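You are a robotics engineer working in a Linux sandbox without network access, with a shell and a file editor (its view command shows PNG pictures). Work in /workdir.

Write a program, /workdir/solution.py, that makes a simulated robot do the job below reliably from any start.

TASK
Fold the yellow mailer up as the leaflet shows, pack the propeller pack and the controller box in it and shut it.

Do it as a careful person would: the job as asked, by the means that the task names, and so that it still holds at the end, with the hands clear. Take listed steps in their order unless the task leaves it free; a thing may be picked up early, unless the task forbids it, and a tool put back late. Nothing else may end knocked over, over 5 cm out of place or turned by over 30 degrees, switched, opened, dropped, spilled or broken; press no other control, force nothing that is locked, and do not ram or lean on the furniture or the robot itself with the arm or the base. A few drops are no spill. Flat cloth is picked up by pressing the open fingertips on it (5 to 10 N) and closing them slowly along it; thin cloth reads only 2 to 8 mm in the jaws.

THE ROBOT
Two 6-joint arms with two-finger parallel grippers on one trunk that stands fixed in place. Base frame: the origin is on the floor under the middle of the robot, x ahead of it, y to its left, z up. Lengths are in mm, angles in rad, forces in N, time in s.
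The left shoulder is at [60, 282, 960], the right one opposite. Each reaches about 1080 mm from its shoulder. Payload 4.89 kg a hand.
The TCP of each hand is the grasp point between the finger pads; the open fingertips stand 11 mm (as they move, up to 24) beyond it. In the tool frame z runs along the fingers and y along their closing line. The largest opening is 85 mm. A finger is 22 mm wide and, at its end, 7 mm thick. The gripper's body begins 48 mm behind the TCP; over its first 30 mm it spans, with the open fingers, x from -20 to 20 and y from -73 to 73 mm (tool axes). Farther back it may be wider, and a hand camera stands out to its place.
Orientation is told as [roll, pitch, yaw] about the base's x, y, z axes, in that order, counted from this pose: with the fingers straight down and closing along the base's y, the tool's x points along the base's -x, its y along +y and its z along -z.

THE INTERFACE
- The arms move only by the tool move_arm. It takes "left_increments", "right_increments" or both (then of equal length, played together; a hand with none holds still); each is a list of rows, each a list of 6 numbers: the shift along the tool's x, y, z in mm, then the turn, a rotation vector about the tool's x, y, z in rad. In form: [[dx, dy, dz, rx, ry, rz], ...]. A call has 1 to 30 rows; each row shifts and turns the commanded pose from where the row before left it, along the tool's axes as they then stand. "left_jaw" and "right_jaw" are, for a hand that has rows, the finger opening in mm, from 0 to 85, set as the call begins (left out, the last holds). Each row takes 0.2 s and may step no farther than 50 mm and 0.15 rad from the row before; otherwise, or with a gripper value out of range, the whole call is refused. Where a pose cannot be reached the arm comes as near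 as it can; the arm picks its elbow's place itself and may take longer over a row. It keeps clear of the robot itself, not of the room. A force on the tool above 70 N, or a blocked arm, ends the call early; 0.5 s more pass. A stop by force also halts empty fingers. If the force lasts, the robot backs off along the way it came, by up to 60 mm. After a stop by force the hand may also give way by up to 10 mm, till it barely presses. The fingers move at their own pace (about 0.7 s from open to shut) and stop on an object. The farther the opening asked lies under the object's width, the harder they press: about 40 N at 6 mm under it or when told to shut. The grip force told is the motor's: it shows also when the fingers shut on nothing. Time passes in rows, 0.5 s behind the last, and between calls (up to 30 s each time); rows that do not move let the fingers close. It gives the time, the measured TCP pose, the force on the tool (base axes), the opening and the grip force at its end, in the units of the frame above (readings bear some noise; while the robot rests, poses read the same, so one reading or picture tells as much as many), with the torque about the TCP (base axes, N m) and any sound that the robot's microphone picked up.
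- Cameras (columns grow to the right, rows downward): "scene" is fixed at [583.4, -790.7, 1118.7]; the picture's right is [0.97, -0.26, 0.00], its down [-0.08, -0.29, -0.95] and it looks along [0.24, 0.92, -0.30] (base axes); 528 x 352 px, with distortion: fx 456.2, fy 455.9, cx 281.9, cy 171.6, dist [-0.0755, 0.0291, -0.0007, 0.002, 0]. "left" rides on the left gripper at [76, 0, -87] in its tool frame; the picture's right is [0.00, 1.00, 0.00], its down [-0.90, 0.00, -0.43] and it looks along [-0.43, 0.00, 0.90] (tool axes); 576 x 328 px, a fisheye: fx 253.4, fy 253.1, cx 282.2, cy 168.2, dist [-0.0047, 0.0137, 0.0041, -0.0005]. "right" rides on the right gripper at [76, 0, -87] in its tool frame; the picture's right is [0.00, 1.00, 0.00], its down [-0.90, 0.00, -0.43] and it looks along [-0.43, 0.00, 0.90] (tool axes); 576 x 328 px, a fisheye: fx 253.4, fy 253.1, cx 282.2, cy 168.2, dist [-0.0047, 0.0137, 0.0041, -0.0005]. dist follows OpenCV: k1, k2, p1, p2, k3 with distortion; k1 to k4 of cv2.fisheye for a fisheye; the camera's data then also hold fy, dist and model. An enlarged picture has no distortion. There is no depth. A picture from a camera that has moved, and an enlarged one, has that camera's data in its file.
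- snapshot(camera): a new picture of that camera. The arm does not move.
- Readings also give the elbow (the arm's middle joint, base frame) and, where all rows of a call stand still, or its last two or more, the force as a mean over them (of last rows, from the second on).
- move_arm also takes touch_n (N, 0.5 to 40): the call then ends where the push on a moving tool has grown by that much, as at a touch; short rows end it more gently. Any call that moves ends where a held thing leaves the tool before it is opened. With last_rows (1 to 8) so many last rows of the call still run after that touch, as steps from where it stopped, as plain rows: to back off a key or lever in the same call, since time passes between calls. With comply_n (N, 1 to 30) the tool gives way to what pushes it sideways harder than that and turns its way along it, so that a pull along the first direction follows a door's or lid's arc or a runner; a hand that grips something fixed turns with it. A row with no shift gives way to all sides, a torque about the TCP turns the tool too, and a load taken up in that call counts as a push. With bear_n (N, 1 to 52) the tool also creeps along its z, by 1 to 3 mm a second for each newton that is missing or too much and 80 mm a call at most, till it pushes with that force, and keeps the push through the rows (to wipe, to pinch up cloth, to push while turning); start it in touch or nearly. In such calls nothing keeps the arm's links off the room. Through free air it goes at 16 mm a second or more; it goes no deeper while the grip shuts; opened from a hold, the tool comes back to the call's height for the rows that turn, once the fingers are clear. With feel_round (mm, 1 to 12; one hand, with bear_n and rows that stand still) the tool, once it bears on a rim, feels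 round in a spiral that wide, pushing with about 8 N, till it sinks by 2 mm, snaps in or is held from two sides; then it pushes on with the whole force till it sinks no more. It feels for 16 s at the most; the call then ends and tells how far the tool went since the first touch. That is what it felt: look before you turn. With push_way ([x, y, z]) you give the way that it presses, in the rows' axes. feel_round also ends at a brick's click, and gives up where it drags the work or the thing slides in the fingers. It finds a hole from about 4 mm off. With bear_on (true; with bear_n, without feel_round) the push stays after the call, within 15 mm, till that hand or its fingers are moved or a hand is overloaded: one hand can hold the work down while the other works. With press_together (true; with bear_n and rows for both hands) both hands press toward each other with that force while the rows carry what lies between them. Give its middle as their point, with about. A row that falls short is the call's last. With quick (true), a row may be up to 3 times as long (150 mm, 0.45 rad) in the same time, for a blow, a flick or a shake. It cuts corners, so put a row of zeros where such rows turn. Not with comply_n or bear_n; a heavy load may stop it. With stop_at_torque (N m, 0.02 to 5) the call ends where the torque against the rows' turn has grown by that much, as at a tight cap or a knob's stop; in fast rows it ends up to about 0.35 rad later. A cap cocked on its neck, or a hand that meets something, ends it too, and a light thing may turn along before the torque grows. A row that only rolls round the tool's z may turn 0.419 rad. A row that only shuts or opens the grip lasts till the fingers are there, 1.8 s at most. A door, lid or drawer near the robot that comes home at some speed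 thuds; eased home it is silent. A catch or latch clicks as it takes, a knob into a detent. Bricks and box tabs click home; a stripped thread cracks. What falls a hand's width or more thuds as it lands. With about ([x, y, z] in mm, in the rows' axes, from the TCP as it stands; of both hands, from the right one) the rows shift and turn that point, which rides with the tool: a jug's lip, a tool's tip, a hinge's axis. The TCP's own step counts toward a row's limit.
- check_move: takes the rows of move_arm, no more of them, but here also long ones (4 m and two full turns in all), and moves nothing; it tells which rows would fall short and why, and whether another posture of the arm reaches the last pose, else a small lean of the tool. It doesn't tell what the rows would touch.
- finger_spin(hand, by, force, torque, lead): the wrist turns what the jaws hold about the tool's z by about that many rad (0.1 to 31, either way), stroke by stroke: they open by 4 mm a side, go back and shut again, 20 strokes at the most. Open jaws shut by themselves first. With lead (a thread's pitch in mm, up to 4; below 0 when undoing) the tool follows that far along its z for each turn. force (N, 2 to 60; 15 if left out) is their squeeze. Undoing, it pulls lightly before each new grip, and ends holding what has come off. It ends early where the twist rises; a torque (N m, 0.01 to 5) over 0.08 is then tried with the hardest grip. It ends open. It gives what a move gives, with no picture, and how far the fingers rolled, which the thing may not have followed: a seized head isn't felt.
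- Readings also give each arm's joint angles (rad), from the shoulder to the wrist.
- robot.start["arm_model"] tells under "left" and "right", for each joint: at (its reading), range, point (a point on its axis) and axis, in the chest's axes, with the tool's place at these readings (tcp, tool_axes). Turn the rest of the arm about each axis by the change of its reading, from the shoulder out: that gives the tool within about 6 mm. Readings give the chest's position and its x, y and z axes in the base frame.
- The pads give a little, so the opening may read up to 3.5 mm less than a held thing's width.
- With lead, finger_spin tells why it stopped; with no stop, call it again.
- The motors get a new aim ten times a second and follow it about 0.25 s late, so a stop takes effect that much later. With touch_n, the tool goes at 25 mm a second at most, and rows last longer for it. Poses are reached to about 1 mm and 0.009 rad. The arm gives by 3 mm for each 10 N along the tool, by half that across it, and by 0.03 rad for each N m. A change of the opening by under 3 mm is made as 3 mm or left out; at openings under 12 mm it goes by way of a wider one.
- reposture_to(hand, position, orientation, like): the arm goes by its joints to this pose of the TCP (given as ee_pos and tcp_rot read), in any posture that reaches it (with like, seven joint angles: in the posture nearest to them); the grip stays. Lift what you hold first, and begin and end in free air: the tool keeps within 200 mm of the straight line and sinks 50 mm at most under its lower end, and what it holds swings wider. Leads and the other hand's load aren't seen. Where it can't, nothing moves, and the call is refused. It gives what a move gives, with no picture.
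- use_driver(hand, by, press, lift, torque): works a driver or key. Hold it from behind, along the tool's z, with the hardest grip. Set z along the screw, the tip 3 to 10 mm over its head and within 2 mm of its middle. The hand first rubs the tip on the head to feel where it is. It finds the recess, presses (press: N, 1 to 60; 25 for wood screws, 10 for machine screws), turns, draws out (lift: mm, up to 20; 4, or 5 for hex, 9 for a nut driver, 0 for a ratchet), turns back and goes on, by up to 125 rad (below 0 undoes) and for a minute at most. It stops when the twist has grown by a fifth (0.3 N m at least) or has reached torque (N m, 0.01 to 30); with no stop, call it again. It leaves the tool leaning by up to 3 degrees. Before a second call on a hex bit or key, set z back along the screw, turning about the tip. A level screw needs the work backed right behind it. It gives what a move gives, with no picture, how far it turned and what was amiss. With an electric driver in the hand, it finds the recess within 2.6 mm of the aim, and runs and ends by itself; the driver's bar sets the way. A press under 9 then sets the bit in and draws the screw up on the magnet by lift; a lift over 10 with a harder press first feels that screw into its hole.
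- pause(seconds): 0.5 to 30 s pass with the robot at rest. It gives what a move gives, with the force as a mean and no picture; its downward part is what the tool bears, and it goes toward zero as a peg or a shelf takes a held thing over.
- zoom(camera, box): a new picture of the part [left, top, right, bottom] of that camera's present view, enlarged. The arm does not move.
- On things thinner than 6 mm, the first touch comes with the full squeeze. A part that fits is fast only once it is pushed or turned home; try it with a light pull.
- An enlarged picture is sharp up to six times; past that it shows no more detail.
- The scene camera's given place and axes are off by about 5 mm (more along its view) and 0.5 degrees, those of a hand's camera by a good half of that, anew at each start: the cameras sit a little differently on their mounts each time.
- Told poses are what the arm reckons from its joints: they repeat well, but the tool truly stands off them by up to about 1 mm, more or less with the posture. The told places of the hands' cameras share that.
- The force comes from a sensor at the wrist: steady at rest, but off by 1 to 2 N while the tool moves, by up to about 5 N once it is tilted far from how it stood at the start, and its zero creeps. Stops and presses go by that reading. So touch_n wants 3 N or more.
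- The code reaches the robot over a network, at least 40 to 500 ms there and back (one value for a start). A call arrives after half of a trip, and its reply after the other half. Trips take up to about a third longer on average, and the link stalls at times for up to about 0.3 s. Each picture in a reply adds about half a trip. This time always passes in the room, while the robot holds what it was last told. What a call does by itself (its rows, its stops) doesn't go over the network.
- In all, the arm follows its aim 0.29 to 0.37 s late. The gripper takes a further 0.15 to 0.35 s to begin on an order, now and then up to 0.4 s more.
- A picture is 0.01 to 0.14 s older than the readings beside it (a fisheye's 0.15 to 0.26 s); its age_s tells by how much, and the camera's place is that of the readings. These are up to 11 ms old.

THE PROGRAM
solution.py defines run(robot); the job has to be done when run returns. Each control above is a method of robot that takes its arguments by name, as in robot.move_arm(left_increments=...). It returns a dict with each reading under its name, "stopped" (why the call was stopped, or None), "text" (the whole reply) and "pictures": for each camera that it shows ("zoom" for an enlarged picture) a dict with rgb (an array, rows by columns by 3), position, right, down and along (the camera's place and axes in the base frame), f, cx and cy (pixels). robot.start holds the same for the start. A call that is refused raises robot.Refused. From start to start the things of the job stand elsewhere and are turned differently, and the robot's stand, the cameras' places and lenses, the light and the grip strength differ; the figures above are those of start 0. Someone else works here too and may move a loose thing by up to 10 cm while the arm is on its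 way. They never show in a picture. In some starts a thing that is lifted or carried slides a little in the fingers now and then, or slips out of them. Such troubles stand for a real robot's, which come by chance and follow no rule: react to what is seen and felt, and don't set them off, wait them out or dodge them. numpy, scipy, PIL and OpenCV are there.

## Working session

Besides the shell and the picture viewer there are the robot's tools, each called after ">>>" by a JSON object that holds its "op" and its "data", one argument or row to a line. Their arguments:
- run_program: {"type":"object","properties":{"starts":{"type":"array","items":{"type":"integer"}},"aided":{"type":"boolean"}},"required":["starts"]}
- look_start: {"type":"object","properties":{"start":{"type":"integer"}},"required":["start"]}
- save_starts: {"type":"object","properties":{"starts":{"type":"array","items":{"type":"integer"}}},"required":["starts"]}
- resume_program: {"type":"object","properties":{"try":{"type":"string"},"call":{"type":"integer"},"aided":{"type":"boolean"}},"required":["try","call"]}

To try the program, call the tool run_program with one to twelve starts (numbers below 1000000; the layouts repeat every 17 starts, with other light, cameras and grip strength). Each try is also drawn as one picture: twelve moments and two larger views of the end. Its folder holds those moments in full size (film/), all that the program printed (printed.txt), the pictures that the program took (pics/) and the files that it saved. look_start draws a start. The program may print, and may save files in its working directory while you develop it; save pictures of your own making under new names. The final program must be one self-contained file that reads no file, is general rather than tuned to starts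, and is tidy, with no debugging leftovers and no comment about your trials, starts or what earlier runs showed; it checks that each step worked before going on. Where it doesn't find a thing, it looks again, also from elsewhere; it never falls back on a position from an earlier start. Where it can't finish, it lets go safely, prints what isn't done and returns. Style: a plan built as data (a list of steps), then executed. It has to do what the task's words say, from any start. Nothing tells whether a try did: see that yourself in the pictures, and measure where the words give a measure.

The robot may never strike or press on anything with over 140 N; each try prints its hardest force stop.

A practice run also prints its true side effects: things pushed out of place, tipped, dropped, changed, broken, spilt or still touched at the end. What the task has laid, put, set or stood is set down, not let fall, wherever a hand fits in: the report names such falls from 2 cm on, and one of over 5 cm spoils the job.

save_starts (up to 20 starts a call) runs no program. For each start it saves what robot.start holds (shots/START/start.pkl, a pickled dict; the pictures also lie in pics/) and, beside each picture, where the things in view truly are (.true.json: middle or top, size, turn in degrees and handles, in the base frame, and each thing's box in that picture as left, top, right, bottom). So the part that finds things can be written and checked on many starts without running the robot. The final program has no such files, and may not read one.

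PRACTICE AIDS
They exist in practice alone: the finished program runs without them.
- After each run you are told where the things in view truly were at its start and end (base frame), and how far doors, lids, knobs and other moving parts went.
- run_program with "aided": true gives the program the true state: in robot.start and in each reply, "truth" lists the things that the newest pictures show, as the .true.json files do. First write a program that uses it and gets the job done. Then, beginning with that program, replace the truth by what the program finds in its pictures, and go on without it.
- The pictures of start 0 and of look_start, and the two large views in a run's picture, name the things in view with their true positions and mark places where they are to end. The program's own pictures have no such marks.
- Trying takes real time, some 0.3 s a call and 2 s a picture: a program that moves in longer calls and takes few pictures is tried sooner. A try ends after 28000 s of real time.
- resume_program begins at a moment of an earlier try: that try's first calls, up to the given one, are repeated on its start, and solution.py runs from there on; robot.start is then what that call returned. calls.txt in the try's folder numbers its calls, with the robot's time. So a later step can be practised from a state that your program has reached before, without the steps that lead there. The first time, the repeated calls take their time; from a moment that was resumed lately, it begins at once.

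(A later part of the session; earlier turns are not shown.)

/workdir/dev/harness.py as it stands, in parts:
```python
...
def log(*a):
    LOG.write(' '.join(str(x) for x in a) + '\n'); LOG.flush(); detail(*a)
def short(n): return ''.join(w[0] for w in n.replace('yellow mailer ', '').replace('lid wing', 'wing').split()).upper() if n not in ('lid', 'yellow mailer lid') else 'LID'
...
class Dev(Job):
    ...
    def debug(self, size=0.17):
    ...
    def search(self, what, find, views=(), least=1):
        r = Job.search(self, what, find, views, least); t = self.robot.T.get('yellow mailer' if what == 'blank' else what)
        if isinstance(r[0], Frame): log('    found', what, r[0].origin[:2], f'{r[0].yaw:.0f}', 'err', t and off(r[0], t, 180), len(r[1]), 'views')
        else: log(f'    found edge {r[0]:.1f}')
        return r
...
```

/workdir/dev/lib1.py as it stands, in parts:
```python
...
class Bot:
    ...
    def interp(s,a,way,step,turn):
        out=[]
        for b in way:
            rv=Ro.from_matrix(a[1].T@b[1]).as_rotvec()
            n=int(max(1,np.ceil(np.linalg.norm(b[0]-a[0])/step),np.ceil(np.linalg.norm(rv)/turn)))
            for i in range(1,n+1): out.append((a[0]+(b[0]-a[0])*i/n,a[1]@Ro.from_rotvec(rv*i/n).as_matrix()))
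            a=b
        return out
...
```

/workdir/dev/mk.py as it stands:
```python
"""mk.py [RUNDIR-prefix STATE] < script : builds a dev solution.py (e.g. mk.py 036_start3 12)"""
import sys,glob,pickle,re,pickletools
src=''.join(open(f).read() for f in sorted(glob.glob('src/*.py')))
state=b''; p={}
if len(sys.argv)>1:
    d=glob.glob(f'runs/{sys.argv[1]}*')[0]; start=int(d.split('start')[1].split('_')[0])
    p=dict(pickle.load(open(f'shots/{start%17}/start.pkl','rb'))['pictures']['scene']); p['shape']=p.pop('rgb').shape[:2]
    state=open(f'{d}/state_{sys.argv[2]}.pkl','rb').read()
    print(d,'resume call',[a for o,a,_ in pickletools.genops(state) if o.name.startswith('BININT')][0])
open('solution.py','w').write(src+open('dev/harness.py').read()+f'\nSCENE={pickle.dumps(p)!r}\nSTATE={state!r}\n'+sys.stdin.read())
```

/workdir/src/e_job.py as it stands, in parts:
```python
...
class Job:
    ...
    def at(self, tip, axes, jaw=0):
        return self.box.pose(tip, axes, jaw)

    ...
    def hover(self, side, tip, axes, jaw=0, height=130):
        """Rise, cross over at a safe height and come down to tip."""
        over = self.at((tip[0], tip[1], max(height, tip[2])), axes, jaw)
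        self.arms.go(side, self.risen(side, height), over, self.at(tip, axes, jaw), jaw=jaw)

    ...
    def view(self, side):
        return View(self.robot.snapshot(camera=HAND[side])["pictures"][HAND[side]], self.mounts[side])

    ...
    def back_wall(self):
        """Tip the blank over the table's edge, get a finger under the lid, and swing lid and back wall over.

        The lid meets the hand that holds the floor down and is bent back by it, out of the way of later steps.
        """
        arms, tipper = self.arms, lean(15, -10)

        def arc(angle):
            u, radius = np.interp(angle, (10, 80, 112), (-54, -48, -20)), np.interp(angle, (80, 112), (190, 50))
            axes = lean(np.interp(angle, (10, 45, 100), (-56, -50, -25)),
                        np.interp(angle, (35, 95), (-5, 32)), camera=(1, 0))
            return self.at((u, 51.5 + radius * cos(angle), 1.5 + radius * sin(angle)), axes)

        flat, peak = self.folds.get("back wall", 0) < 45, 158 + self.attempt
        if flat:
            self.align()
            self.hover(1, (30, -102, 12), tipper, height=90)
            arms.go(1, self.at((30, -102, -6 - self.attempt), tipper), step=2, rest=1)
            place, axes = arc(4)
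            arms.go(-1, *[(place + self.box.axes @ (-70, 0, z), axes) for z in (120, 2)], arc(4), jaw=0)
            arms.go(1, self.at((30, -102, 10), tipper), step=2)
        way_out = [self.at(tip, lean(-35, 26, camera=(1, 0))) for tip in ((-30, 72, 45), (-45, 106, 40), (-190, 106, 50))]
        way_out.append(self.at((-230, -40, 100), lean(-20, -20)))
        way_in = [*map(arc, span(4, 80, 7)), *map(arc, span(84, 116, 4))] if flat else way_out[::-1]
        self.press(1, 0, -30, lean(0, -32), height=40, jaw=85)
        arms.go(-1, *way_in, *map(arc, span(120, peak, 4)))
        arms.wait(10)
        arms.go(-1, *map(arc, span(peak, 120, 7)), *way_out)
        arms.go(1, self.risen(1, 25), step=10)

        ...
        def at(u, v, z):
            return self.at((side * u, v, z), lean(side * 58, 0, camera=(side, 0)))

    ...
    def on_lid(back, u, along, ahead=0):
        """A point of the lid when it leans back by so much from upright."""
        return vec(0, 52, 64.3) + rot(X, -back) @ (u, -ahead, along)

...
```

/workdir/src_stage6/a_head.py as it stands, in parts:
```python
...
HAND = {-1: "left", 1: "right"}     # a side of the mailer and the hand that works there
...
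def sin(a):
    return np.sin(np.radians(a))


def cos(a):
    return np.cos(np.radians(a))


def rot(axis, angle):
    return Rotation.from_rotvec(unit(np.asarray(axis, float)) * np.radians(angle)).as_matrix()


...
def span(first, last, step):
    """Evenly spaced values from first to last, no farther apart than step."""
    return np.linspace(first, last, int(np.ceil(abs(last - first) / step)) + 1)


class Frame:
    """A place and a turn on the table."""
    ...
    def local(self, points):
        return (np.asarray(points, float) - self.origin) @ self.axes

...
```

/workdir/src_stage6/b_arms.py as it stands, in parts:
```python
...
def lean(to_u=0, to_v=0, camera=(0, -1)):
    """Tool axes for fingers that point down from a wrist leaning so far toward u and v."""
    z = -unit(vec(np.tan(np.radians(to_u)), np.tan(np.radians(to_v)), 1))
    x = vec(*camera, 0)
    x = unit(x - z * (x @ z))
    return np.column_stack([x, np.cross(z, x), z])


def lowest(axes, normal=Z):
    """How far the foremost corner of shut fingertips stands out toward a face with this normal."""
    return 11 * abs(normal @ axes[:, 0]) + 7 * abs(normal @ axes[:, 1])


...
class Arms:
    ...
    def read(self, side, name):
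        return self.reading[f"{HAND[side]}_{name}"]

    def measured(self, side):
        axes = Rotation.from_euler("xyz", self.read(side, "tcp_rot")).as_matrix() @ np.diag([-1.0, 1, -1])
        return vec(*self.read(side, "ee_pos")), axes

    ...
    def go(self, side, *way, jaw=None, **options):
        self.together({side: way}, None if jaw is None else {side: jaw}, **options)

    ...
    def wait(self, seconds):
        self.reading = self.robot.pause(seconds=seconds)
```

```bash
cd /workdir && d=$(ls -d runs/*/ | tail -1); cut -c1-230 $d/log.txt
```

```text
dip 4 [668.0, -11.0, 752.0] -92.0 tilt 0 wing None flap None {'FW': -1.9} FL [0.3, -0.1, -0.6]
dip 2 [668.0, -11.0, 754.0] -92.0 tilt 1 wing None flap None {'FW': -2.5} FL [0.3, -0.3, -0.4]
dip 0 [668.0, -11.0, 758.0] -92.0 tilt 5 wing None flap None {'FW': -2.5} FL [0.5, -0.1, -0.5]
dip -2 [667.0, -11.0, 761.0] -92.0 tilt 7 wing None flap None {'FW': -2.6} FL [0.3, 0.1, -0.6]
dip -4 [667.0, -11.0, 764.0] -92.0 tilt 9 wing None flap None {'FW': -2.6} FL [0.4, 0.0, -0.5]
dip -6 [666.0, -11.0, 769.0] -92.0 tilt 14 wing None flap None {'FW': -2.6} FL [0.3, -0.2, -0.6]
dip -8 [663.0, -11.0, 778.0] -92.0 tilt 21 wing None flap None {'FW': -2.6} FL [0.2, 0.2, -0.3]
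dip -10 [660.0, -11.0, 782.0] -92.0 tilt 25 wing None flap None {'FW': -2.5} FL [0.2, 0.1, -0.5]
flat [668.0, -11.0, 752.0] -92.0 tilt 0 wing None flap None {'FW': -1.1} FL [0.3, 0.0, -0.5]
before [668.0, -11.0, 752.0] -92.0 tilt 0 wing None flap None {'FW': -1.1} FL [0.3, 0.0, -0.5]
k 0.32 dip -6 [665.0, -11.0, 770.0] -92.0 tilt 14 wing None flap None {'FW': -2.7} FL [0.4, 0.0, -0.6]
  in [664.0, -12.0, 769.0] -93.0 tilt 13 wing [829.0, 79.0, 806.0] flap [900.0, -25.0, 821.0] {'FW': -3.6, 'BW': -1.1} FL [1.4, 1.3, -1.5]
before [666.0, -12.0, 752.0] -93.0 tilt 0 wing [836.0, 79.0, 752.0] flap [908.0, -25.0, 752.0] {'FW': -1.2} FL [1.3, 0.4, -1.4]
k 0.32 dip -9 [660.0, -12.0, 777.0] -93.0 tilt 22 wing [818.0, 78.0, 839.0] flap [885.0, -26.0, 865.0] {'FW': -2.6} FL [1.7, 0.7, -1.2]
  in [660.0, -12.0, 778.0] -93.0 tilt 22 wing [817.0, 78.0, 840.0] flap [885.0, -26.0, 867.0] {'FW': -2.6} FL [1.2, 1.3, -1.3]
before [665.0, -12.0, 752.0] -93.0 tilt 0 wing [835.0, 78.0, 752.0] flap [907.0, -26.0, 752.0] {'FW': -1.2} FL [1.4, 0.7, -1.4]
k 0.5 dip -9 [660.0, -13.0, 776.0] -93.0 tilt 21 wing [819.0, 78.0, 835.0] flap [886.0, -27.0, 860.0] {'FW': -2.6} FL [1.5, 0.7, -1.2]
  in [659.0, -13.0, 777.0] -93.0 tilt 22 wing [817.0, 78.0, 839.0] flap [884.0, -26.0, 865.0] {'FW': -2.6} FL [1.2, 1.1, -1.5]
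before [664.0, -13.0, 752.0] -93.0 tilt 0 wing [834.0, 78.0, 752.0] flap [906.0, -26.0, 752.0] {'FW': -1.2} FL [1.1, 1.0, -1.3]
k 0 dip -1 [664.0, -13.0, 759.0] -93.0 tilt 6 wing [833.0, 78.0, 776.0] flap [904.0, -26.0, 782.0] {'FW': -2.7} FL [1.1, 0.6, -1.4]
  in [664.0, -15.0, 760.0] -94.0 tilt 7 wing [835.0, 72.0, 779.0] flap [904.0, -34.0, 787.0] {'FW': -2.0} FL [1.4, 1.4, -1.5]
before [665.0, -15.0, 752.0] -95.0 tilt 0 wing [836.0, 72.0, 752.0] flap [906.0, -34.0, 752.0] {'FW': -1.2} FL [1.5, 0.6, -1.6]
k 0 dip -3 [664.0, -15.0, 762.0] -94.0 tilt 8 wing [833.0, 72.0, 787.0] flap [902.0, -34.0, 797.0] {'FW': -2.8} FL [1.4, 0.9, -1.3]
  in [664.0, -15.0, 762.0] -94.0 tilt 8 wing [834.0, 72.0, 787.0] flap [903.0, -34.0, 796.0] {'FW': -2.8} FL [1.0, 1.2, -1.3]
end [665.0, -15.0, 752.0] -95.0 tilt 0 wing [836.0, 72.0, 752.0] flap [906.0, -34.0, 752.0] {'FW': -1.2} FL [1.7, 0.6, -1.8]
```

```bash
cd /workdir && python3 dev/mk.py 056_start42 8 <<'E'
def script(j):
    arms, tipper = j.arms, lean(15, -25)
    def st(tag):
        j.robot.snapshot(camera='scene'); T=j.robot.T; m=T['yellow mailer']
        log(tag, m['centre'], m['yaw'], 'tilt', m['tilt'], 'flap', T.get('yellow mailer tuck flap',{}).get('centre'), {short(n):t['now'] for n,t in T.items() if abs(t.get('now',0))>0.6})
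        return m
    j.hover(1, (30, -111, 14), tipper, height=90)
    for dip in (0,-3,-6,-9,-12):
        arms.go(1, j.at((30, -111, dip), tipper), step=2, rest=1); st(f'dip {dip}')
    arms.go(1, j.at((30, -111, 12), tipper), step=2); st('flat')
    for k,dip in ((0.32,-7),(0.32,-5),(0.32,-9),(0.32,-11),(0.6,-7),(0.6,-9),(0.6,-11),(0.32,-3)):
        j.box,_=j.search("blank", find_blank, [j.view(-1)]) if 0 else (j.box,0)
        arms.go(1, j.at((30, -111, dip), tipper), step=2, rest=1); st(f'k {k} dip {dip}')
        place, axes = j.at((-56, 51.5+192*cos(3.7), 1.5+192*sin(3.7)), lean(-56,-5,camera=(1,k)))
        arms.go(-1, *[(place + j.box.axes @ (-70, 0, z), axes) for z in (120, 2)], (place,axes), jaw=0, rest=2); st('  in')
        arms.go(1, j.at((30, -111, 12), tipper), step=2); st('  rests')
        arms.go(-1, (place + j.box.axes @ (-70, 0, 2), axes), step=10, rest=2)
        m=st('  out'); j.box=Frame(m['centre'][0],m['centre'][1],m['yaw'])
E
```

```text
runs/056_start42 resume call 36
```

>>> {"op": "resume_program", "data": {
  "try": "056_start42",
  "call": 36,
  "aided": true
}}

```text
start 42: the program ran to its end; ended at 203 s after 77 calls; force stops 0; side effects: none; picture: runs/065_start42/film.png
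truly, at the start (base frame, mm): yellow mailer middle [721.0, 57.0, 751.0], turned -77.0 degrees; propeller pack middle [772.0, 348.0, 758.0], turned -11.0 degrees; yellow mailer inside top [725.0, 58.0, 753.0], turned -77.0 degrees; controller box middle [910.0, -124.0, 759.0], turned -168.0 degrees; yellow mailer left inner wall middle [678.0, 241.0, 751.0], turned to -0.0 degrees (shut 90.0, open 0.0); yellow mailer left wall top middle [686.0, 208.0, 751.0], turned to -0.0 degrees (shut 90.0, open 0.0); yellow mailer left front ear middle [617.0, 143.0, 751.0], turned to -0.0 degrees (shut 90.0, open 0.0); yellow mailer left outer wall middle [694.0, 174.0, 751.0], turned to -0.0 degrees (shut 90.0, open 0.0); yellow mailer right front ear middle [666.0, -66.0, 751.0], turned to -0.0 degrees (shut 90.0, open 0.0); yellow mailer right inner wall middle [764.0, -127.0, 751.0], turned to -0.0 degrees (shut 90.0, open 0.0); yellow mailer right wall top middle [756.0, -94.0, 751.0], turned to -0.0 degrees (shut 90.0, open 0.0); yellow mailer right outer wall middle [748.0, -60.0, 751.0], turned to -0.0 degrees (shut 90.0, open 0.0); yellow mailer front wall middle [640.0, 38.0, 751.0], turned to 0.0 degrees (shut 90.0, open 0.0); yellow mailer left back ear middle [776.0, 180.0, 751.0], turned to 0.0 degrees (shut 90.0, open 0.0); red plug middle [651.0, -403.0, 757.0], turned 0.0 degrees; yellow mailer right back ear middle [825.0, -29.0, 751.0], turned to 0.0 degrees (shut 90.0, open 0.0)
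truly, at the end (base frame, mm): yellow mailer middle [665.0, -21.0, 752.0], turned -96.0 degrees; propeller pack middle [772.0, 348.0, 758.0], turned -11.0 degrees; yellow mailer inside top [668.0, -21.0, 753.0], turned -96.0 degrees; controller box middle [800.0, -380.0, 759.0], turned -180.0 degrees; yellow mailer front wall middle [582.0, -12.0, 751.0], turned to -1.1 degrees (shut 90.0, open 0.0); yellow mailer right front ear middle [572.0, -119.0, 752.0], turned to 0.4 degrees (shut 90.0, open 0.0); yellow mailer left lid wing middle [839.0, 61.0, 752.0], turned to 0.8 degrees (shut 90.0, open 0.0); yellow mailer right outer wall middle [652.0, -140.0, 752.0], turned to 0.2 degrees (shut 90.0, open 0.0); yellow mailer left front ear middle [595.0, 95.0, 752.0], turned to 0.2 degrees (shut 90.0, open 0.0); yellow mailer tuck flap middle [905.0, -47.0, 752.0], turned to 0.2 degrees (shut 90.0, open 0.0); yellow mailer left back ear middle [757.0, 77.0, 752.0], turned to 0.4 degrees (shut 90.0, open 0.0); yellow mailer right wall top middle [648.0, -175.0, 752.0], turned to 0.2 degrees (shut 90.0, open 0.0); yellow mailer lid middle [828.0, -38.0, 752.0], turned to 0.2 degrees (shut 90.0, open 0.0); yellow mailer right inner wall middle [644.0, -208.0, 752.0], turned to 0.2 degrees (shut 90.0, open 0.0); yellow mailer left outer wall middle [677.0, 99.0, 752.0], turned to 0.4 degrees (shut 90.0, open 0.0); yellow mailer back wall middle [747.0, -30.0, 752.0], turned to 0.2 degrees (shut 90.0, open 0.0)
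truly, parts that move: yellow mailer left inner wall turns from 90 (shut) to 0 (open) degrees: -0 at the start, -0 to -0 on the way, 0 at the end; yellow mailer left wall top turns from 90 (shut) to 0 (open) degrees: -0 at the start, -0 to -0 on the way, 0 at the end; yellow mailer left front ear turns from 90 (shut) to 0 (open) degrees: -0 at the start, -0 to 0.2 on the way, 0.2 at the end; yellow mailer left outer wall turns from 90 (shut) to 0 (open) degrees: -0 at the start, -0.2 to 0.4 on the way, 0.4 at the end; yellow mailer right front ear turns from 90 (shut) to 0 (open) degrees: -0 at the start, -0 to 0.4 on the way, 0.4 at the end; yellow mailer right inner wall turns from 90 (shut) to 0 (open) degrees: -0 at the start, -0 to 0.2 on the way, 0.2 at the end; yellow mailer right wall top turns from 90 (shut) to 0 (open) degrees: -0 at the start, -0 to 0.2 on the way, 0.2 at the end; yellow mailer right outer wall turns from 90 (shut) to 0 (open) degrees: -0 at the start, -0.1 to 0.2 on the way, 0.2 at the end
```

```bash
cd /workdir && d=$(ls -d runs/*/ | tail -1); cut -c1-230 $d/log.txt
```

```text
dip 0 [668.0, -11.0, 758.0] -92.0 tilt 5 flap None {'FW': -2.7}
dip -3 [667.0, -11.0, 762.0] -92.0 tilt 8 flap None {'FW': -2.7}
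dip -6 [666.0, -11.0, 766.0] -92.0 tilt 11 flap None {'FW': -2.7}
dip -9 [665.0, -11.0, 770.0] -92.0 tilt 15 flap None {'FW': -2.7}
dip -12 [664.0, -11.0, 775.0] -92.0 tilt 18 flap None {'FW': -2.7}
flat [668.0, -11.0, 752.0] -92.0 tilt 0 flap None {'FW': -1.1}
k 0.32 dip -7 [666.0, -11.0, 768.0] -92.0 tilt 12 flap None {'FW': -2.7}
  in [666.0, -11.0, 768.0] -92.0 tilt 12 flap [903.0, -20.0, 818.0] {'FW': -2.7}
  rests [668.0, -11.0, 762.0] -92.0 tilt 8 flap [908.0, -20.0, 793.0] {'FW': -1.2}
  out [668.0, -10.0, 752.0] -92.0 tilt 0 flap [910.0, -18.0, 752.0] {'FW': -1.1}
k 0.32 dip -5 [667.0, -10.0, 764.0] -92.0 tilt 10 flap [906.0, -19.0, 805.0] {'FW': -2.7}
  in [667.0, -10.0, 764.0] -92.0 tilt 10 flap [906.0, -19.0, 805.0] {'FW': -2.7}
  rests [668.0, -11.0, 761.0] -92.0 tilt 7 flap [908.0, -20.0, 792.0] {'FW': -1.2}
  out [668.0, -10.0, 752.0] -92.0 tilt 0 flap [910.0, -20.0, 752.0] {'FW': -1.1}
k 0.32 dip -9 [665.0, -10.0, 770.0] -92.0 tilt 15 flap [900.0, -20.0, 830.0] {'FW': -2.6}
  in [664.0, -12.0, 770.0] -93.0 tilt 14 flap [899.0, -23.0, 828.0] {'FW': -3.1}
  rests [667.0, -12.0, 761.0] -92.0 tilt 7 flap [907.0, -22.0, 791.0] {'FW': -1.3}
  out [667.0, -12.0, 752.0] -92.0 tilt 0 flap [909.0, -22.0, 752.0] {'FW': -1.0}
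k 0.32 dip -11 [664.0, -12.0, 771.0] -92.0 tilt 16 flap [897.0, -22.0, 837.0] {'FW': -2.7}
  in [661.0, -15.0, 771.0] -93.0 tilt 16 flap [893.0, -30.0, 837.0] {'FW': -3.0}
  rests [663.0, -15.0, 760.0] -93.0 tilt 7 flap [903.0, -30.0, 786.0] {'FW': -1.4}
  out [663.0, -15.0, 752.0] -93.0 tilt 0 flap [905.0, -28.0, 752.0] {'FW': -1.1}
k 0.6 dip -7 [662.0, -15.0, 764.0] -93.0 tilt 11 flap [899.0, -28.0, 808.0] {'FW': -2.9}
  in [662.0, -15.0, 764.0] -93.0 tilt 10 flap [900.0, -28.0, 806.0] {'FW': -2.8}
  rests [662.0, -15.0, 761.0] -93.0 tilt 8 flap [902.0, -29.0, 794.0] {'FW': -1.4}
  out [663.0, -16.0, 752.0] -93.0 tilt 0 flap [905.0, -30.0, 752.0] {'FW': -1.3, 'LW': 1.2}
k 0.6 dip -9 [661.0, -16.0, 767.0] -93.0 tilt 13 flap [896.0, -30.0, 823.0] {'FW': -2.6, 'LW': 1.2}
  in [661.0, -16.0, 767.0] -93.0 tilt 13 flap [897.0, -30.0, 820.0] {'FW': -2.6, 'LW': 1.2}
  rests [662.0, -16.0, 761.0] -93.0 tilt 8 flap [902.0, -30.0, 794.0] {'FW': -1.4, 'LW': 1.2}
  out [664.0, -16.0, 752.0] -94.0 tilt 0 flap [905.0, -32.0, 752.0] {'FW': -1.2, 'LW': 1.0}
k 0.6 dip -11 [661.0, -16.0, 769.0] -94.0 tilt 14 flap [895.0, -32.0, 829.0] {'FW': -2.8, 'LW': 1.0}
  in [661.0, -16.0, 769.0] -94.0 tilt 15 flap [895.0, -32.0, 829.0] {'FW': -2.7, 'LW': 1.0}
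  rests [663.0, -16.0, 761.0] -94.0 tilt 8 flap [902.0, -33.0, 794.0] {'FW': -1.3, 'LW': 1.0}
  out [664.0, -17.0, 752.0] -94.0 tilt 0 flap [905.0, -34.0, 752.0] {'FW': -1.2, 'LW': 0.9}
k 0.32 dip -3 [663.0, -17.0, 758.0] -94.0 tilt 5 flap [904.0, -34.0, 779.0] {'FW': -2.5, 'LW': 0.9}
  in [665.0, -21.0, 759.0] -96.0 tilt 6 flap [904.0, -48.0, 782.0] {'FW': -2.2, 'LW': 0.9}
  rests [665.0, -21.0, 758.0] -97.0 tilt 5 flap [904.0, -49.0, 781.0] {'FW': -1.4, 'LW': 0.9}
  out [665.0, -21.0, 752.0] -96.0 tilt 0 flap [905.0, -47.0, 752.0] {'FW': -1.1, 'LW': 0.8}
```

```bash
cd /workdir && python3 - <<'E'
import re
p='src/e_job.py'; s=open(p).read()
s=s.replace('''        arms, tipper = self.arms, lean(15, -10)

        def arc(angle):
            u, radius = np.interp(angle, (10, 80, 112), (-54, -48, -20)), np.interp(angle, (80, 112), (190, 50))
            axes = lean(np.interp(angle, (10, 45, 100), (-56, -50, -25)),
                        np.interp(angle, (35, 95), (-5, 32)), camera=(1, 0))
''','''        arms, tipper = self.arms, lean(15, -25)

        def arc(angle):
            u, radius = np.interp(angle, (10, 80, 112), (-55, -48, -20)), np.interp(angle, (80, 112), (191, 50))
            roll = np.interp(angle, (10, 45), (0.4, 0))     # lifts the knuckle over the wing
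            axes = lean(np.interp(angle, (10, 45, 100), (-56, -50, -25)),
                        np.interp(angle, (35, 95), (-5, 32)), camera=(1, roll))
''')
s=s.replace('''            self.hover(1, (30, -102, 12), tipper, height=90)
            arms.go(1, self.at((30, -102, -6 - self.attempt), tipper), step=2, rest=1)
''','''            self.hover(1, (30, -111, 14), tipper, height=90)
            arms.go(1, self.at((30, -111, -6), tipper), step=2, rest=1)
''')
s=s.replace("arms.go(1, self.at((30, -102, 10), tipper), step=2)","arms.go(1, self.at((30, -111, 12), tipper), step=2)")
open(p,'w').write(s)
E
for d in runs/055_* runs/056_*; do echo "== $d"; awk '/^\[/{s=$0} /saw/{ if (s ~ /back_wall|open_lid|tuck|wing|shut/) print s, $0}' $d/log.txt | sed -E 's/ [LR][FB]E=[0-9]+//g; s/ [LR](OW|WT|IW)=[0-9]+//g; s/ FW=[0-9]+//g; s/ box.*//; s/@[0-9]+//; s/ +/ /g' | cut -c1-150; done
```

```text
== runs/055_start20
[8] back_wall #63 saw BW=83 LID=-14 | BW=84 LBE=-15 LID=-17 RBE=-15
[8] back_wall #72 saw BW=82 LID=-13 | BW=84 LBE=-15 LID=-17 RBE=-15
[8] back_wall #83 saw BW=87 LID=-17 | BW=87 LBE=-24 LID=-20 RBE=-24
[20] tuck_flap #299 saw BW=92 LID=-22 TF=87 | LID=-20
[21] wing 1 #310 saw BW=94 LID=-26 RW=89 | LID=-22
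[22] wing -1 #331 saw BW=95 LID=-28 LW=84 | LID=-22 RW=93
[23] shut #354 saw BW=94 LID=90 TF=90 | LID=92 LW=91 RW=93
== runs/055_start23
[8] back_wall #70 saw BW=84 LID=-15 | BW=85 LBE=-15 LID=-18 RBE=-15
[8] back_wall #79 saw BW=82 LID=-13 | BW=85 LBE=-15 LID=-18 RBE=-15
[8] back_wall #90 saw BW=88 LID=-20 | LBE=-26 LID=-21 RBE=-26
[20] tuck_flap #306 saw BW=92 LID=-22 TF=87 | LID=-20
[21] wing 1 #317 saw BW=94 LID=-27 RW=78 | LID=-22
[22] wing -1 #337 saw BW=98 LID=-35 LW=82 | LID=-22 RW=94
[23] shut #360 saw BW=94 LID=90 TF=90 | LID=92 LW=89 RW=94
== runs/055_start24
[8] back_wall #86 saw BW=85 LID=-18 | BW=86 LBE=-20 LID=-19 LW=5 RBE=-20
[20] tuck_flap #301 saw BW=92 LID=-24 TF=90 | LID=-19 LW=5
[21] wing 1 #312 saw BW=93 LID=-26 RW=83 | LID=-21 LW=5
[22] wing -1 #332 saw BW=95 LID=-30 LW=76 | LID=-21 RW=91
[23] shut #355 saw BW=93 LID=91 TF=90 | LID=91 LW=89 RW=91
== runs/055_start27
[8] back_wall #70 saw BW=83 LID=-15 | BW=85 LBE=-17 LID=-20 RBE=-17
[8] back_wall #79 saw BW=82 LID=-14 | BW=85 LBE=-17 LID=-20 RBE=-17
[8] back_wall #90 saw BW=87 LID=-18 | LBE=-27 LID=-22 RBE=-27
[20] tuck_flap #307 saw BW=92 LID=-23 TF=87 | LID=-21
[21] wing 1 #318 saw BW=93 LID=-26 RW=85 | LID=-23
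[22] wing -1 #338 saw BW=95 LID=-31 LW=88 | LID=-24 RW=91
[23] shut #361 saw BW=93 LID=90 TF=90 | LID=91 LW=89 RW=91
== runs/055_start29
[8] back_wall #69 saw BW=84 LID=-15 | BW=86 LBE=-21 LID=-19 RBE=-21
[8] back_wall #78 saw BW=84 LID=-15 | BW=86 LBE=-21 LID=-19 LW=4 RBE=-21
[8] back_wall #89 saw BW=89 LID=-20 | LBE=-29 LID=-21 LW=6 RBE=-29
[20] tuck_flap #304 saw BW=92 LID=-25 TF=90 | LID=-21 LW=5
[21] wing 1 #315 saw BW=94 LID=-29 RW=83 | LID=-23
[22] wing -1 #335 saw BW=92 LID=-25 LW=90 | LID=-24 RW=90
[23] shut #358 saw BW=93 LID=91 TF=90 | LID=91 LW=89 RW=90
== runs/055_start32
[8] back_wall #57 saw BW=83 LID=-15 | BW=86 LBE=-19 LID=-19 RBE=-19
[8] back_wall #66 saw BW=82 LID=-14 | BW=86 LBE=-19 LID=-19 RBE=-19
[8] back_wall #77 saw BW=88 LID=-20 | LBE=-30 LID=-23 RBE=-30
[20] tuck_flap #293 saw BW=92 LID=-24 TF=88 | LID=-22
[21] wing 1 #304 saw BW=93 LID=-27 RW=87 | LID=-24
[22] wing -1 #324 saw BW=93 LID=-28 LW=88 | LID=-24 RW=90
[23] shut #347 saw BW=93 LID=90 TF=90 | LID=91 LW=90 RW=90
== runs/056_start34
[8] back_wall #69 saw BW=88 LID=-21 | LBE=-30 LID=-23 RBE=-30
[20] tuck_flap #305 saw BW=93 LID=-26 TF=89 | LID=-22
[21] wing 1 #316 saw BW=94 LID=-30 RW=86 | LID=-25
[22] wing -1 #336 saw BW=95 LID=-33 LW=87 | LID=-25 RW=90
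[23] shut #359 saw BW=93 LID=90 TF=90 | LID=91 LW=89 RW=90
== runs/056_start35
[8] back_wall #60 saw BW=88 LID=-21 | LBE=-30 LID=-23 RBE=-30
[20] tuck_flap #268 saw BW=93 LID=-26 TF=90 | LID=-22
[21] wing 1 #279 saw BW=94 LID=-30 RW=87 | LID=-25
[22] wing -1 #299 saw BW=96 LID=-36 LW=89 | LID=-25 RW=91
[23] shut #322 saw BW=93 LID=90 TF=90 | LID=91 LW=89 RW=91
== runs/056_start36
[8] back_wall #51 saw BW=89 LID=-24 | LBE=-31 LID=-24 RBE=-31
[20] tuck_flap #267 saw BW=93 LID=-28 TF=91 | LID=-24
[21] wing 1 #278 saw BW=96 LID=-34 RW=87 | LID=-26
[22] wing -1 #298 saw BW=96 LID=-36 LW=86 | LID=-27 RW=90
[23] shut #321 saw BW=93 LID=65 TF=123 | LID=65 LW=90 RW=90 TF=105
[23] shut #330 saw BW=94 LID=91 TF=90 | LID=65 LW=90 RW=90 TF=105
== runs/056_start38
[8] back_wall #69 saw BW=141 LID=-85 | BW=30 LID=86 TF=-54
[8] back_wall #82 saw BW=38 LID=66 | BW=30 LID=86 TF=-54
[8] back_wall #112 saw BW=18 LID=85 | BW=31 LID=85 TF=-54
[8] back_wall #127 saw BW=4 LID=99 | BW=25 LID=102 RW=-44 TF=-80
[8] back_wall #136 saw BW=52 LID=49 | BW=25 LID=102 LW=-45 RW=-44 TF=-80
[8] back_wall #151 saw BW=52 LID=49 | BW=24 LID=102 LW=-45 TF=-84
== runs/056_start39
[8] back_wall #51 saw BW=87 LID=-20 | LBE=-28 LID=-23 RBE=-28
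[20] tuck_flap #267 saw BW=92 LID=-23 TF=87 | LID=-22
[21] wing 1 #278 saw BW=93 LID=-27 RW=83 | LID=-24
[22] wing -1 #298 saw BW=94 LID=-29 LW=86 | LID=-24 RW=89
[23] shut #321 saw BW=93 LID=90 TF=90 | LID=91 LW=89 RW=89
== runs/056_start42
[8] back_wall #51 saw BW=142 LID=-86 | BW=31 LID=86 TF=-53
[8] back_wall #60 saw BW=35 LID=67 | BW=31 LID=86 TF=-53
[8] back_wall #90 saw BW=-13 LID=110 | BW=31 LID=85 TF=-53
[8] back_wall #105 saw BW=16 LID=88 | BW=24 LID=101 RW=-44 TF=-81
[8] back_wall #114 saw BW=45 LID=56 | BW=24 LID=101 LW=-45 RW=-44 TF=-81
== runs/056_start43
[8] back_wall #51 saw BW=88 LID=-22 | LBE=-31 LID=-24 RBE=-31
[20] tuck_flap #270 saw BW=92 LID=-16 TF=-22 | LID=-14 TF=-22
[20] tuck_flap #291 saw BW=92 LID=-15 TF=-22 | LID=-14 TF=-21
[20] tuck_flap #312 saw BW=92 LID=-16 TF=-22 | LID=-15 TF=-21
== runs/056_start45
[8] back_wall #51 saw BW=88 LID=-22 | LBE=-32 LID=-24 RBE=-32
[20] tuck_flap #315 saw BW=92 LID=-26 TF=89 | LID=-23
[21] wing 1 #326 saw BW=94 LID=-30 RW=85 | LID=-25
[22] wing -1 #346 saw BW=94 LID=-32 LW=91 | LID=-27 RW=92
[23] shut #369 saw BW=93 LID=90 TF=90 | LID=91 LW=92 RW=92
== runs/056_start47
[8] back_wall #51 saw BW=88 LID=-22 | LBE=-30 LID=-23 RBE=-30
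[20] tuck_flap #266 saw BW=92 LID=-25 TF=89 | LID=-22
[21] wing 1 #277 saw BW=94 LID=-29 RW=88 | LID=-24
[22] wing -1 #297 saw BW=94 LID=-32 LW=89 | LID=-25 RW=92
[23] shut #320 saw BW=93 LID=90 TF=90 | LID=91 LW=89 RW=92
== runs/056_start48
[8] back_wall #58 saw BW=88 LID=-22 | LBE=-32 LID=-24 RBE=-32
[20] tuck_flap #274 saw BW=93 LID=-27 TF=89 | LID=-24
[21] wing 1 #285 saw BW=95 LID=-32 RW=86 | LID=-26
[22] wing -1 #305 saw BW=94 LID=-33 LW=93 | LID=-26 RW=90
[23] shut #328 saw BW=94 LID=90 TF=90 | LID=91 LW=90 RW=90
== runs/056_start50
[8] back_wall #39 saw BW=89 LID=-23 | LBE=-34 LID=-25 RBE=-34
[20] tuck_flap #255 saw BW=93 LID=-28 TF=90 | LID=-24
[21] wing 1 #266 saw BW=94 LID=-32 RW=90 | LID=-25
[22] wing -1 #286 saw BW=92 LID=-30 LW=78 | LID=-27 RW=90
[23] shut #309 saw BW=92 LID=70 TF=97 | LID=69 LW=90 RW=90 TF=104
[23] shut #318 saw BW=93 LID=89 TF=90 | LID=69 LW=90 RW=90 TF=104
```

```bash
cd /workdir && for n in 36 50 45 47; do echo == $n; awk '/^\[23\]/{f=1} f' runs/056_start$n/detail.txt | cut -c1-170 | grep -v "hover\|inspect\|release" | head -18; done; grep -h "heard" runs/056_start4[57]/log.txt | cut -c1-150
```

```text
== 36
[23] @298 shut
  #304 813.3 shut:1011 L FL [-0.5, 0.1, 2.4] w0.0 FR [-0.3, 2.2, -0.2] w0.0
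  #306 819.2 shut:1014 R FL [-0.8, -0.1, 2.0] w0.0 FR [-6.7, 0.5, 16.2] w0.0
  #307 826.1 shut:1015 L FL [1.7, -0.6, 4.2] w0.0 FR [-6.7, 0.6, 16.0] w0.0
  #308 827.7 shut:1015 L FL [1.7, -0.6, 3.9] w0.0 FR [-6.6, 0.5, 15.9] w0.0
  #309 829.7 shut:1016 L FL [0.6, 0.6, 2.1] w0.0 FR [-6.4, 0.9, 15.9] w0.0
  #310 831.2 shut:1017 R FL [0.8, 0.5, 1.5] w0.0 FR [-2.4, 0.6, -0.2] w0.0
  #311 832.4 shut:1019 L FL [0.2, 0.7, 1.6] w0.0 FR [-2.6, 0.6, -0.1] w0.0
  #312 834.1 shut:1020 R FL [-0.1, 0.3, 1.9] w0.0 FR [-2.7, 0.7, 0.0] w0.0
  #313 836.9 shut:1021 R FL [0.1, 0.6, 1.5] w0.0 FR [-3.8, 1.0, 2.5] w0.0
  #314 842.2 shut:1024 LR FL [2.6, 1.4, 6.0] w0.0 FR [-4.5, 0.5, -1.4] w0.0
  #315 844.4 shut:1025 R FL [0.9, 1.3, 2.8] w0.0 FR [-2.3, 0.4, 0.0] w0.0
  #316 849.2 shut:1026 L FL [-2.9, 2.1, 16.1] w0.0 FR [-2.7, 0.6, -0.2] w0.0
    #321 saw BW=93 LID=65 FW=94 TF=123 | LID=65 LIW=87 LW=90 LWT=93 RW=90 TF=105 box [685.0, -9.0] -89.0 tilt 0 err [ 0.   1.  -0.7]
  TROUBLE the lid stands at 65 degrees, the tuck flap stands at 123 degrees
    dbg LID=65 LIW=87 LW=90 LWT=93 RW=90 TF=105 box [685.0, -9.0] -89.0 tilt 0 err [ 0.   1.  -0.7] [array([-247.1,  -21.3,  149.7]), array([122.9, -47.8, 270.6])]
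  #323 866.8 withdraw:563 LR FL [0.7, 0.8, 1.3] w0.0 FR [-1.1, 0.8, -0.4] w0.0
  #324 868.1 withdraw:564 LR FL [0.7, 0.3, 0.4] w0.0 FR [-0.6, 1.2, -0.4] w0.0
== 50
[23] @286 shut
  #292 777.8 shut:1011 L FL [0.6, 0.0, -0.5] w0.0 FR [0.6, -0.2, -1.5] w0.0
  #294 783.6 shut:1014 R FL [0.4, 0.0, -0.3] w0.0 FR [-1.7, -1.3, 15.5] w0.0
  #295 790.5 shut:1015 L FL [0.7, 0.4, 1.6] w0.0 FR [-2.0, -1.1, 15.0] w0.0
  #296 791.8 shut:1015 L FL [0.5, 0.3, 1.7] w0.0 FR [-1.9, -1.2, 15.0] w0.0
  #297 793.7 shut:1016 L FL [0.5, 0.2, -0.3] w0.0 FR [-2.3, -0.7, 15.0] w0.0
  #298 795.2 shut:1017 R FL [0.2, -0.1, 0.3] w0.0 FR [1.5, -0.8, 0.5] w0.0
  #299 796.4 shut:1019 L FL [0.4, 0.3, -0.2] w0.0 FR [1.4, -0.7, 0.2] w0.0
  #300 798.0 shut:1020 R FL [0.3, -0.2, 0.1] w0.0 FR [0.4, -1.2, 0.8] w0.0
  #301 800.7 shut:1021 R FL [0.1, 0.2, -0.2] w0.0 FR [0.6, -1.4, 2.7] w0.0
  #302 806.1 shut:1024 LR FL [1.7, -0.8, 4.5] w0.0 FR [-0.7, -0.4, -0.5] w0.0
  #303 808.2 shut:1025 R FL [0.3, 0.8, 1.5] w0.0 FR [1.6, -0.5, 0.4] w0.0
  #304 812.9 shut:1026 L FL [-3.3, 1.0, 16.4] w0.0 FR [1.4, -0.4, 0.2] w0.0
    #309 saw BW=92 LID=70 FW=93 TF=97 | LID=69 LIW=87 LW=90 RW=90 TF=104 box [676.0, -11.0] -90.0 tilt 0 err [-0.6 -1.3 -0.1]
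  TROUBLE the lid stands at 70 degrees
    dbg LID=69 LIW=87 LW=90 RW=90 TF=104 box [676.0, -11.0] -90.0 tilt 0 err [-0.6 -1.3 -0.1] [array([-247.1,  -23.4,  149.3]), array([122.9, -47.2, 269. ])]
  #311 831.0 withdraw:563 LR FL [0.1, 0.0, -0.2] w0.0 FR [0.9, -0.3, -0.7] w0.0
  #312 832.3 withdraw:564 LR FL [0.3, -0.2, 0.0] w0.0 FR [0.7, -0.3, -1.1] w0.0
== 45
[23] @346 shut
  #352 892.5 shut:1011 L FL [-1.4, -0.6, -1.4] w0.0 FR [0.6, -0.3, 0.4] w0.0
  #354 898.2 shut:1014 R FL [-1.2, -0.7, -1.1] w0.0 FR [-5.6, -0.2, 15.3] w0.0
  #355 905.0 shut:1015 L FL [-0.4, -0.7, 1.0] w0.0 FR [-6.0, -0.2, 15.0] w0.0
  #356 906.2 shut:1015 L FL [-0.5, -0.6, 0.9] w0.0 FR [-5.9, -0.4, 15.0] w0.0
  #357 908.9 shut:1016 L FL [-0.6, -0.2, -1.2] w0.0 FR [-6.0, -0.3, 14.9] w0.0
  #358 910.3 shut:1017 R FL [-0.7, -0.5, -1.2] w0.0 FR [-1.0, 0.2, -0.9] w0.0
  #359 911.3 shut:1019 L FL [-0.9, -0.5, -1.6] w0.0 FR [-1.1, 0.0, -0.9] w0.0
  #360 913.1 shut:1020 R FL [-0.9, -0.2, -1.6] w0.0 FR [-1.7, -0.3, -0.4] w0.0
  #361 915.7 shut:1021 R FL [-1.4, -0.5, -1.5] w0.0 FR [-2.6, -0.9, 2.6] w0.0
  #362 920.9 shut:1024 LR FL [1.8, -0.6, 2.8] w0.0 FR [-2.9, -0.7, -1.3] w0.0
  #363 922.9 shut:1025 R FL [-0.7, 0.4, 0.1] w0.0 FR [-1.1, 0.5, -0.4] w0.0
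  #364 927.5 shut:1026 L FL [-4.6, 0.5, 14.9] w0.0 FR [-1.2, 0.6, -0.4] w0.0
    #369 saw BW=93 LID=90 FW=90 TF=90 | LID=91 LIW=87 LW=92 RIW=87 RW=92 RWT=93 box [676.0, -13.0] -89.0 tilt 0 err [ 1.4  1.1 -1.1]
[24] @369 end
  #370 944.0 withdraw:563 LR FL [-0.8, -0.1, -1.0] w0.0 FR [0.5, 0.6, 0.1] w0.0
  #371 945.3 withdraw:564 LR FL [-1.0, -0.7, -0.6] w0.0 FR [0.2, 0.1, 0.5] w0.0
  #372 946.7 withdraw:565 LR FL [-1.2, -0.6, -1.6] w0.0 FR [-0.1, 0.2, 0.8] w0.0
== 47
[23] @297 shut
  #303 724.4 shut:1011 L FL [-0.1, -0.1, 0.2] w0.0 FR [0.5, -0.3, 0.0] w0.0
  #305 729.8 shut:1014 R FL [-0.5, -0.9, 0.0] w0.0 FR [-3.0, -1.0, 15.9] w0.0
  #306 736.6 shut:1015 L FL [0.9, -0.1, 2.5] w0.0 FR [-3.0, -1.0, 15.5] w0.0
  #307 737.6 shut:1015 L FL [1.1, 0.0, 2.8] w0.0 FR [-3.0, -1.0, 15.6] w0.0
  #308 739.4 shut:1016 L FL [0.6, -1.4, 0.3] w0.0 FR [-3.0, -1.2, 15.3] w0.0
  #309 740.9 shut:1017 R FL [0.7, -0.6, 0.4] w0.0 FR [0.1, -1.3, -0.5] w0.0
  #310 741.8 shut:1019 L FL [0.2, -0.8, -0.3] w0.0 FR [0.4, -1.1, -0.7] w0.0
  #311 743.3 shut:1020 R FL [0.4, -0.7, 0.3] w0.0 FR [-0.1, -0.9, -0.5] w0.0
  #312 745.8 shut:1021 R FL [0.3, -1.0, 0.0] w0.0 FR [-1.0, -1.0, 1.5] w0.0
  #313 750.9 shut:1024 LR FL [1.5, -0.2, 4.4] w0.0 FR [-1.8, -0.8, -1.4] w0.0
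  #314 752.8 shut:1025 R FL [0.5, 0.1, 1.4] w0.0 FR [0.6, -0.1, -0.6] w0.0
  #315 757.3 shut:1026 L FL [-2.7, 0.1, 15.7] w0.0 FR [0.3, -0.1, -0.6] w0.0
    #320 saw BW=93 LID=90 FW=89 TF=90 | LID=91 LIW=87 LW=89 RIW=87 RW=92 RWT=93 box [681.0, -11.0] -88.0 tilt 0 err [ 1.   1.7 -0.2]
[24] @320 end
  #321 772.9 withdraw:563 LR FL [-0.2, 0.0, -0.5] w0.0 FR [1.2, -0.4, 0.3] w0.0
  #322 774.0 withdraw:564 LR FL [-0.7, -0.4, 0.0] w0.0 FR [0.8, -0.6, -0.2] w0.0
  #323 775.3 withdraw:565 LR FL [-0.3, -0.6, -1.1] w0.0 FR [0.9, -0.4, 0.0] w0.0
      #133 side_wall:856 heard: click
      #163 side_wall:856 heard: click
      #133 side_wall:856 heard: click
      #162 side_wall:856 heard: click
```

```bash
cd /workdir && cat runs/052*/log.txt | cut -c1-220 | tail -40; ls runs/056_start36
```

```text
    ang LID=84 LIW=86 LW=89 LWT=93 RW=90 TF=95 box [683.0, 41.0] -90.0 tilt 0 err [0. 0. 0.]
-86 [1.3, 1.8, 2.3] [ -0.1 -27.3  74.6]
    ang LID=72 LIW=86 LW=89 LWT=93 RW=90 TF=103 box [683.0, 41.0] -90.0 tilt 0 err [0. 0. 0.]
    ang LID=87 LIW=86 LW=89 LWT=93 RW=90 TF=93 box [682.0, 41.0] -90.0 tilt 0 err [1. 0. 0.]
-89 [0.4, 0.4, 3.6] [  0.5 -27.9  71.1]
    ang LID=74 LIW=86 LW=89 LWT=93 RW=90 TF=102 box [682.0, 41.0] -90.0 tilt 0 err [1. 0. 0.]
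    ang LID=89 LIW=86 LW=89 LWT=93 RW=90 TF=91 box [682.0, 41.0] -90.0 tilt 0 err [1. 0. 0.]
-91 [1.8, 2.2, 2.9] [ -0.1 -28.2  69. ]
    ang LID=76 LIW=86 LW=89 LWT=93 RW=90 TF=101 box [682.0, 41.0] -90.0 tilt 0 err [1. 0. 0.]
    ang LID=90 LIW=86 LW=89 LWT=93 RW=90 TF=89 box [682.0, 41.0] -90.0 tilt 0 err [1. 0. 0.]
-93 [0.7, 0.8, 3.7] [ -0.1 -27.6  66.8]
    ang LID=90 LIW=86 LW=89 LWT=93 RW=90 TF=90 box [682.0, 41.0] -90.0 tilt 0 err [1. 0. 0.]
    ang LID=92 LIW=86 LW=89 LWT=93 RW=90 TF=88 box [682.0, 41.0] -90.0 tilt 0 err [1. 0. 0.]
-95 [0.9, 0.5, 6.2] [ -0.5 -28.1  65.1]
    ang LID=91 LIW=86 LW=89 LWT=93 RW=90 TF=88 box [682.0, 41.0] -90.0 tilt 0 err [1. 0. 0.]
    ang LID=92 LIW=86 LW=89 LWT=93 RW=90 TF=88 box [682.0, 41.0] -90.0 tilt 0 err [1. 0. 0.]
-97 [-0.1, 3.0, 9.8] [ -0.5 -27.4  64.7]
    ang LID=91 LIW=86 LW=89 LWT=93 RW=90 TF=88 box [682.0, 41.0] -90.0 tilt 0 err [1. 0. 0.]
    ang LID=92 LIW=86 LW=89 LWT=93 RW=90 TF=88 box [682.0, 41.0] -90.0 tilt 0 err [1. 0. 0.]
-99 [-2.5, 2.0, 16.4] [ -0.  -27.3  64.6]
    ang LID=92 LIW=86 LW=89 LWT=93 RW=90 TF=88 box [682.0, 41.0] -90.0 tilt 0 err [1. 0. 0.]
calls.txt
detail.txt
film
film.png
log.txt
pics
printed.txt
solution.py
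state_0.pkl
state_1.pkl
state_10.pkl
state_11.pkl
state_12.pkl
state_13.pkl
state_14.pkl
state_15.pkl
state_16.pkl
state_17.pkl
state_18.pkl
state_19.pkl
state_2.pkl
state_20.pkl
state_21.pkl
state_22.pkl
state_23.pkl
state_24.pkl
state_3.pkl
state_4.pkl
state_5.pkl
state_6.pkl
state_7.pkl
state_8.pkl
state_9.pkl
```

```bash
cd /workdir && python3 dev/mk.py 056_start36 23 <<'E'
def script(j):
    arms=j.arms; j.robot.n=315
    arms.aim={s:arms.measured(s) for s in HAND}; arms.jaw={s:0 for s in HAND}
    def st(tag):
        j.robot.snapshot(camera='scene'); T=j.robot.T; m=T['yellow mailer']
        log(tag, m['centre'], m['yaw'], 'tilt', m['tilt'], {short(n):t['now'] for n,t in T.items() if 'now' in t and short(n) in 'LID TF FW BW LW RW'.split()}, arms.read(-1,'force'), j.box.local(arms.tip(-1)))
    def behind(back, gap=0):
        axes, normal = lean(np.interp(back, (-60, 10), (-22, -38)), 8), rot(X, -back) @ Y
        tip = j.on_lid(back, 0, np.interp(back, (-60, -30), (72, 86)))
        return j.at(tip + (1.5 + lowest(axes, normal) + gap) * normal, axes)
    st('start')
    arms.go(-1, *map(behind, span(-72, -100, 2)), step=8, rest=4); st('pressed')
    for b in (-96,-92,-88,-84,-76,-60):
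        arms.go(-1, behind(b), step=8, rest=2); st(f'lift {b}')
    arms.go(-1, *map(behind, span(-60, -100, 2)), step=8, rest=4); st('pressed'); arms.wait(10); st('waited')
    for b in (-96,-92,-88,-84,-76,-60):
        arms.go(-1, behind(b), step=8, rest=2); st(f'lift {b}')
    j.debug()
E
```

```text
runs/056_start36 resume call 298
```

>>> {"op": "resume_program", "data": {
  "try": "056_start36",
  "call": 315,
  "aided": true
}}

```text
start 36: the program ran to its end; ended at 895 s after 32 calls; force stops 0; side effects: none; picture: runs/066_start36/film.png
truly, at the start (base frame, mm): yellow mailer middle [797.0, -49.0, 752.0], turned -2.0 degrees; propeller pack middle [733.0, 333.0, 758.0], turned -6.0 degrees; yellow mailer inside top [798.0, -45.0, 753.0], turned -2.0 degrees; controller box middle [862.0, -325.0, 759.0], turned -41.0 degrees; yellow mailer left lid wing middle [704.0, 119.0, 752.0], turned to -0.0 degrees (shut 90.0, open 0.0); yellow mailer left back ear middle [693.0, 37.0, 752.0], turned to -0.0 degrees (shut 90.0, open 0.0); yellow mailer left inner wall middle [609.0, -42.0, 752.0], turned to -0.0 degrees (shut 90.0, open 0.0); red plug middle [651.0, -453.0, 757.0], turned 0.0 degrees; yellow mailer left wall top middle [643.0, -43.0, 752.0], turned to -0.0 degrees (shut 90.0, open 0.0); yellow mailer left outer wall middle [678.0, -44.0, 752.0], turned to -0.0 degrees (shut 90.0, open 0.0); yellow mailer tuck flap middle [807.0, 193.0, 752.0], turned to 0.0 degrees (shut 90.0, open 0.0); yellow mailer lid middle [804.0, 115.0, 752.0], turned to 0.0 degrees (shut 90.0, open 0.0); yellow plug middle [714.0, -460.0, 756.0], turned 0.0 degrees; yellow mailer back wall middle [801.0, 34.0, 752.0], turned to -0.1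 degrees (shut 90.0, open 0.0)
truly, at the end (base frame, mm): yellow mailer middle [683.0, -10.0, 751.0], turned -89.0 degrees; propeller pack middle [679.0, -9.0, 779.0], turned -91.0 degrees; yellow mailer inside top [687.0, -10.0, 753.0], turned -89.0 degrees; controller box middle [688.0, -12.0, 762.0], turned 1.0 degrees; yellow mailer lid middle [684.0, -10.0, 813.0], turned to 91.0 degrees (shut 90.0, open 0.0); yellow mailer left wall top middle [682.0, 75.0, 814.0], turned to 92.8 degrees (shut 90.0, open 0.0); yellow mailer back wall middle [734.0, -9.0, 783.0], turned to 91.1 degrees (shut 90.0, open 0.0); yellow mailer tuck flap middle [634.0, -11.0, 783.0], turned to 88.6 degrees (shut 90.0, open 0.0); yellow mailer front wall middle [631.0, -11.0, 783.0], turned to 89.2 degrees (shut 90.0, open 0.0); yellow mailer right wall top middle [685.0, -95.0, 814.0], turned to 91.4 degrees (shut 90.0, open 0.0); yellow mailer left lid wing middle [684.0, 67.0, 790.0], turned to 90.0 degrees (shut 90.0, open 0.0); yellow mailer left inner wall middle [682.0, 71.0, 784.0], turned to 86.6 degrees (shut 90.0, open 0.0); yellow mailer right lid wing middle [686.0, -87.0, 790.0], turned to 90.5 degrees (shut 90.0, open 0.0); yellow mailer left outer wall middle [682.0, 79.0, 783.0], turned to 89.6 degrees (shut 90.0, open 0.0); yellow mailer left back ear middle [710.0, 76.0, 781.0], turned to 89.5 degrees (shut 90.0, open 0.0); yellow mailer left front ear middle [653.0, 75.0, 782.0], turned to 89.4 degrees (shut 90.0, open 0.0)
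truly, parts that move: yellow mailer left lid wing turns from 90 (shut) to 0 (open) degrees: -0 at the start, -0 to 161.7 on the way, 90 at the end; yellow mailer left back ear turns from 90 (shut) to 0 (open) degrees: -0 at the start, -57.9 to 151 on the way, 89.5 at the end; yellow mailer left inner wall turns from 90 (shut) to 0 (open) degrees: -0 at the start, -0 to 109.1 on the way, 86.6 at the end; yellow mailer left wall top turns from 90 (shut) to 0 (open) degrees: -0 at the start, -0 to 99.4 on the way, 92.8 at the end; yellow mailer left outer wall turns from 90 (shut) to 0 (open) degrees: -0 at the start, -0.1 to 90.4 on the way, 89.6 at the end; yellow mailer tuck flap turns from 90 (shut) to 0 (open) degrees: 0 at the start, 0 to 157.4 on the way, 88.6 at the end; yellow mailer lid turns from 90 (shut) to 0 (open) degrees: 0 at the start, -49 to 91.5 on the way, 91 at the end; yellow mailer back wall turns from 90 (shut) to 0 (open) degrees: -0.1 at the start, -0.2 to 154.8 on the way, 91.1 at the end
```

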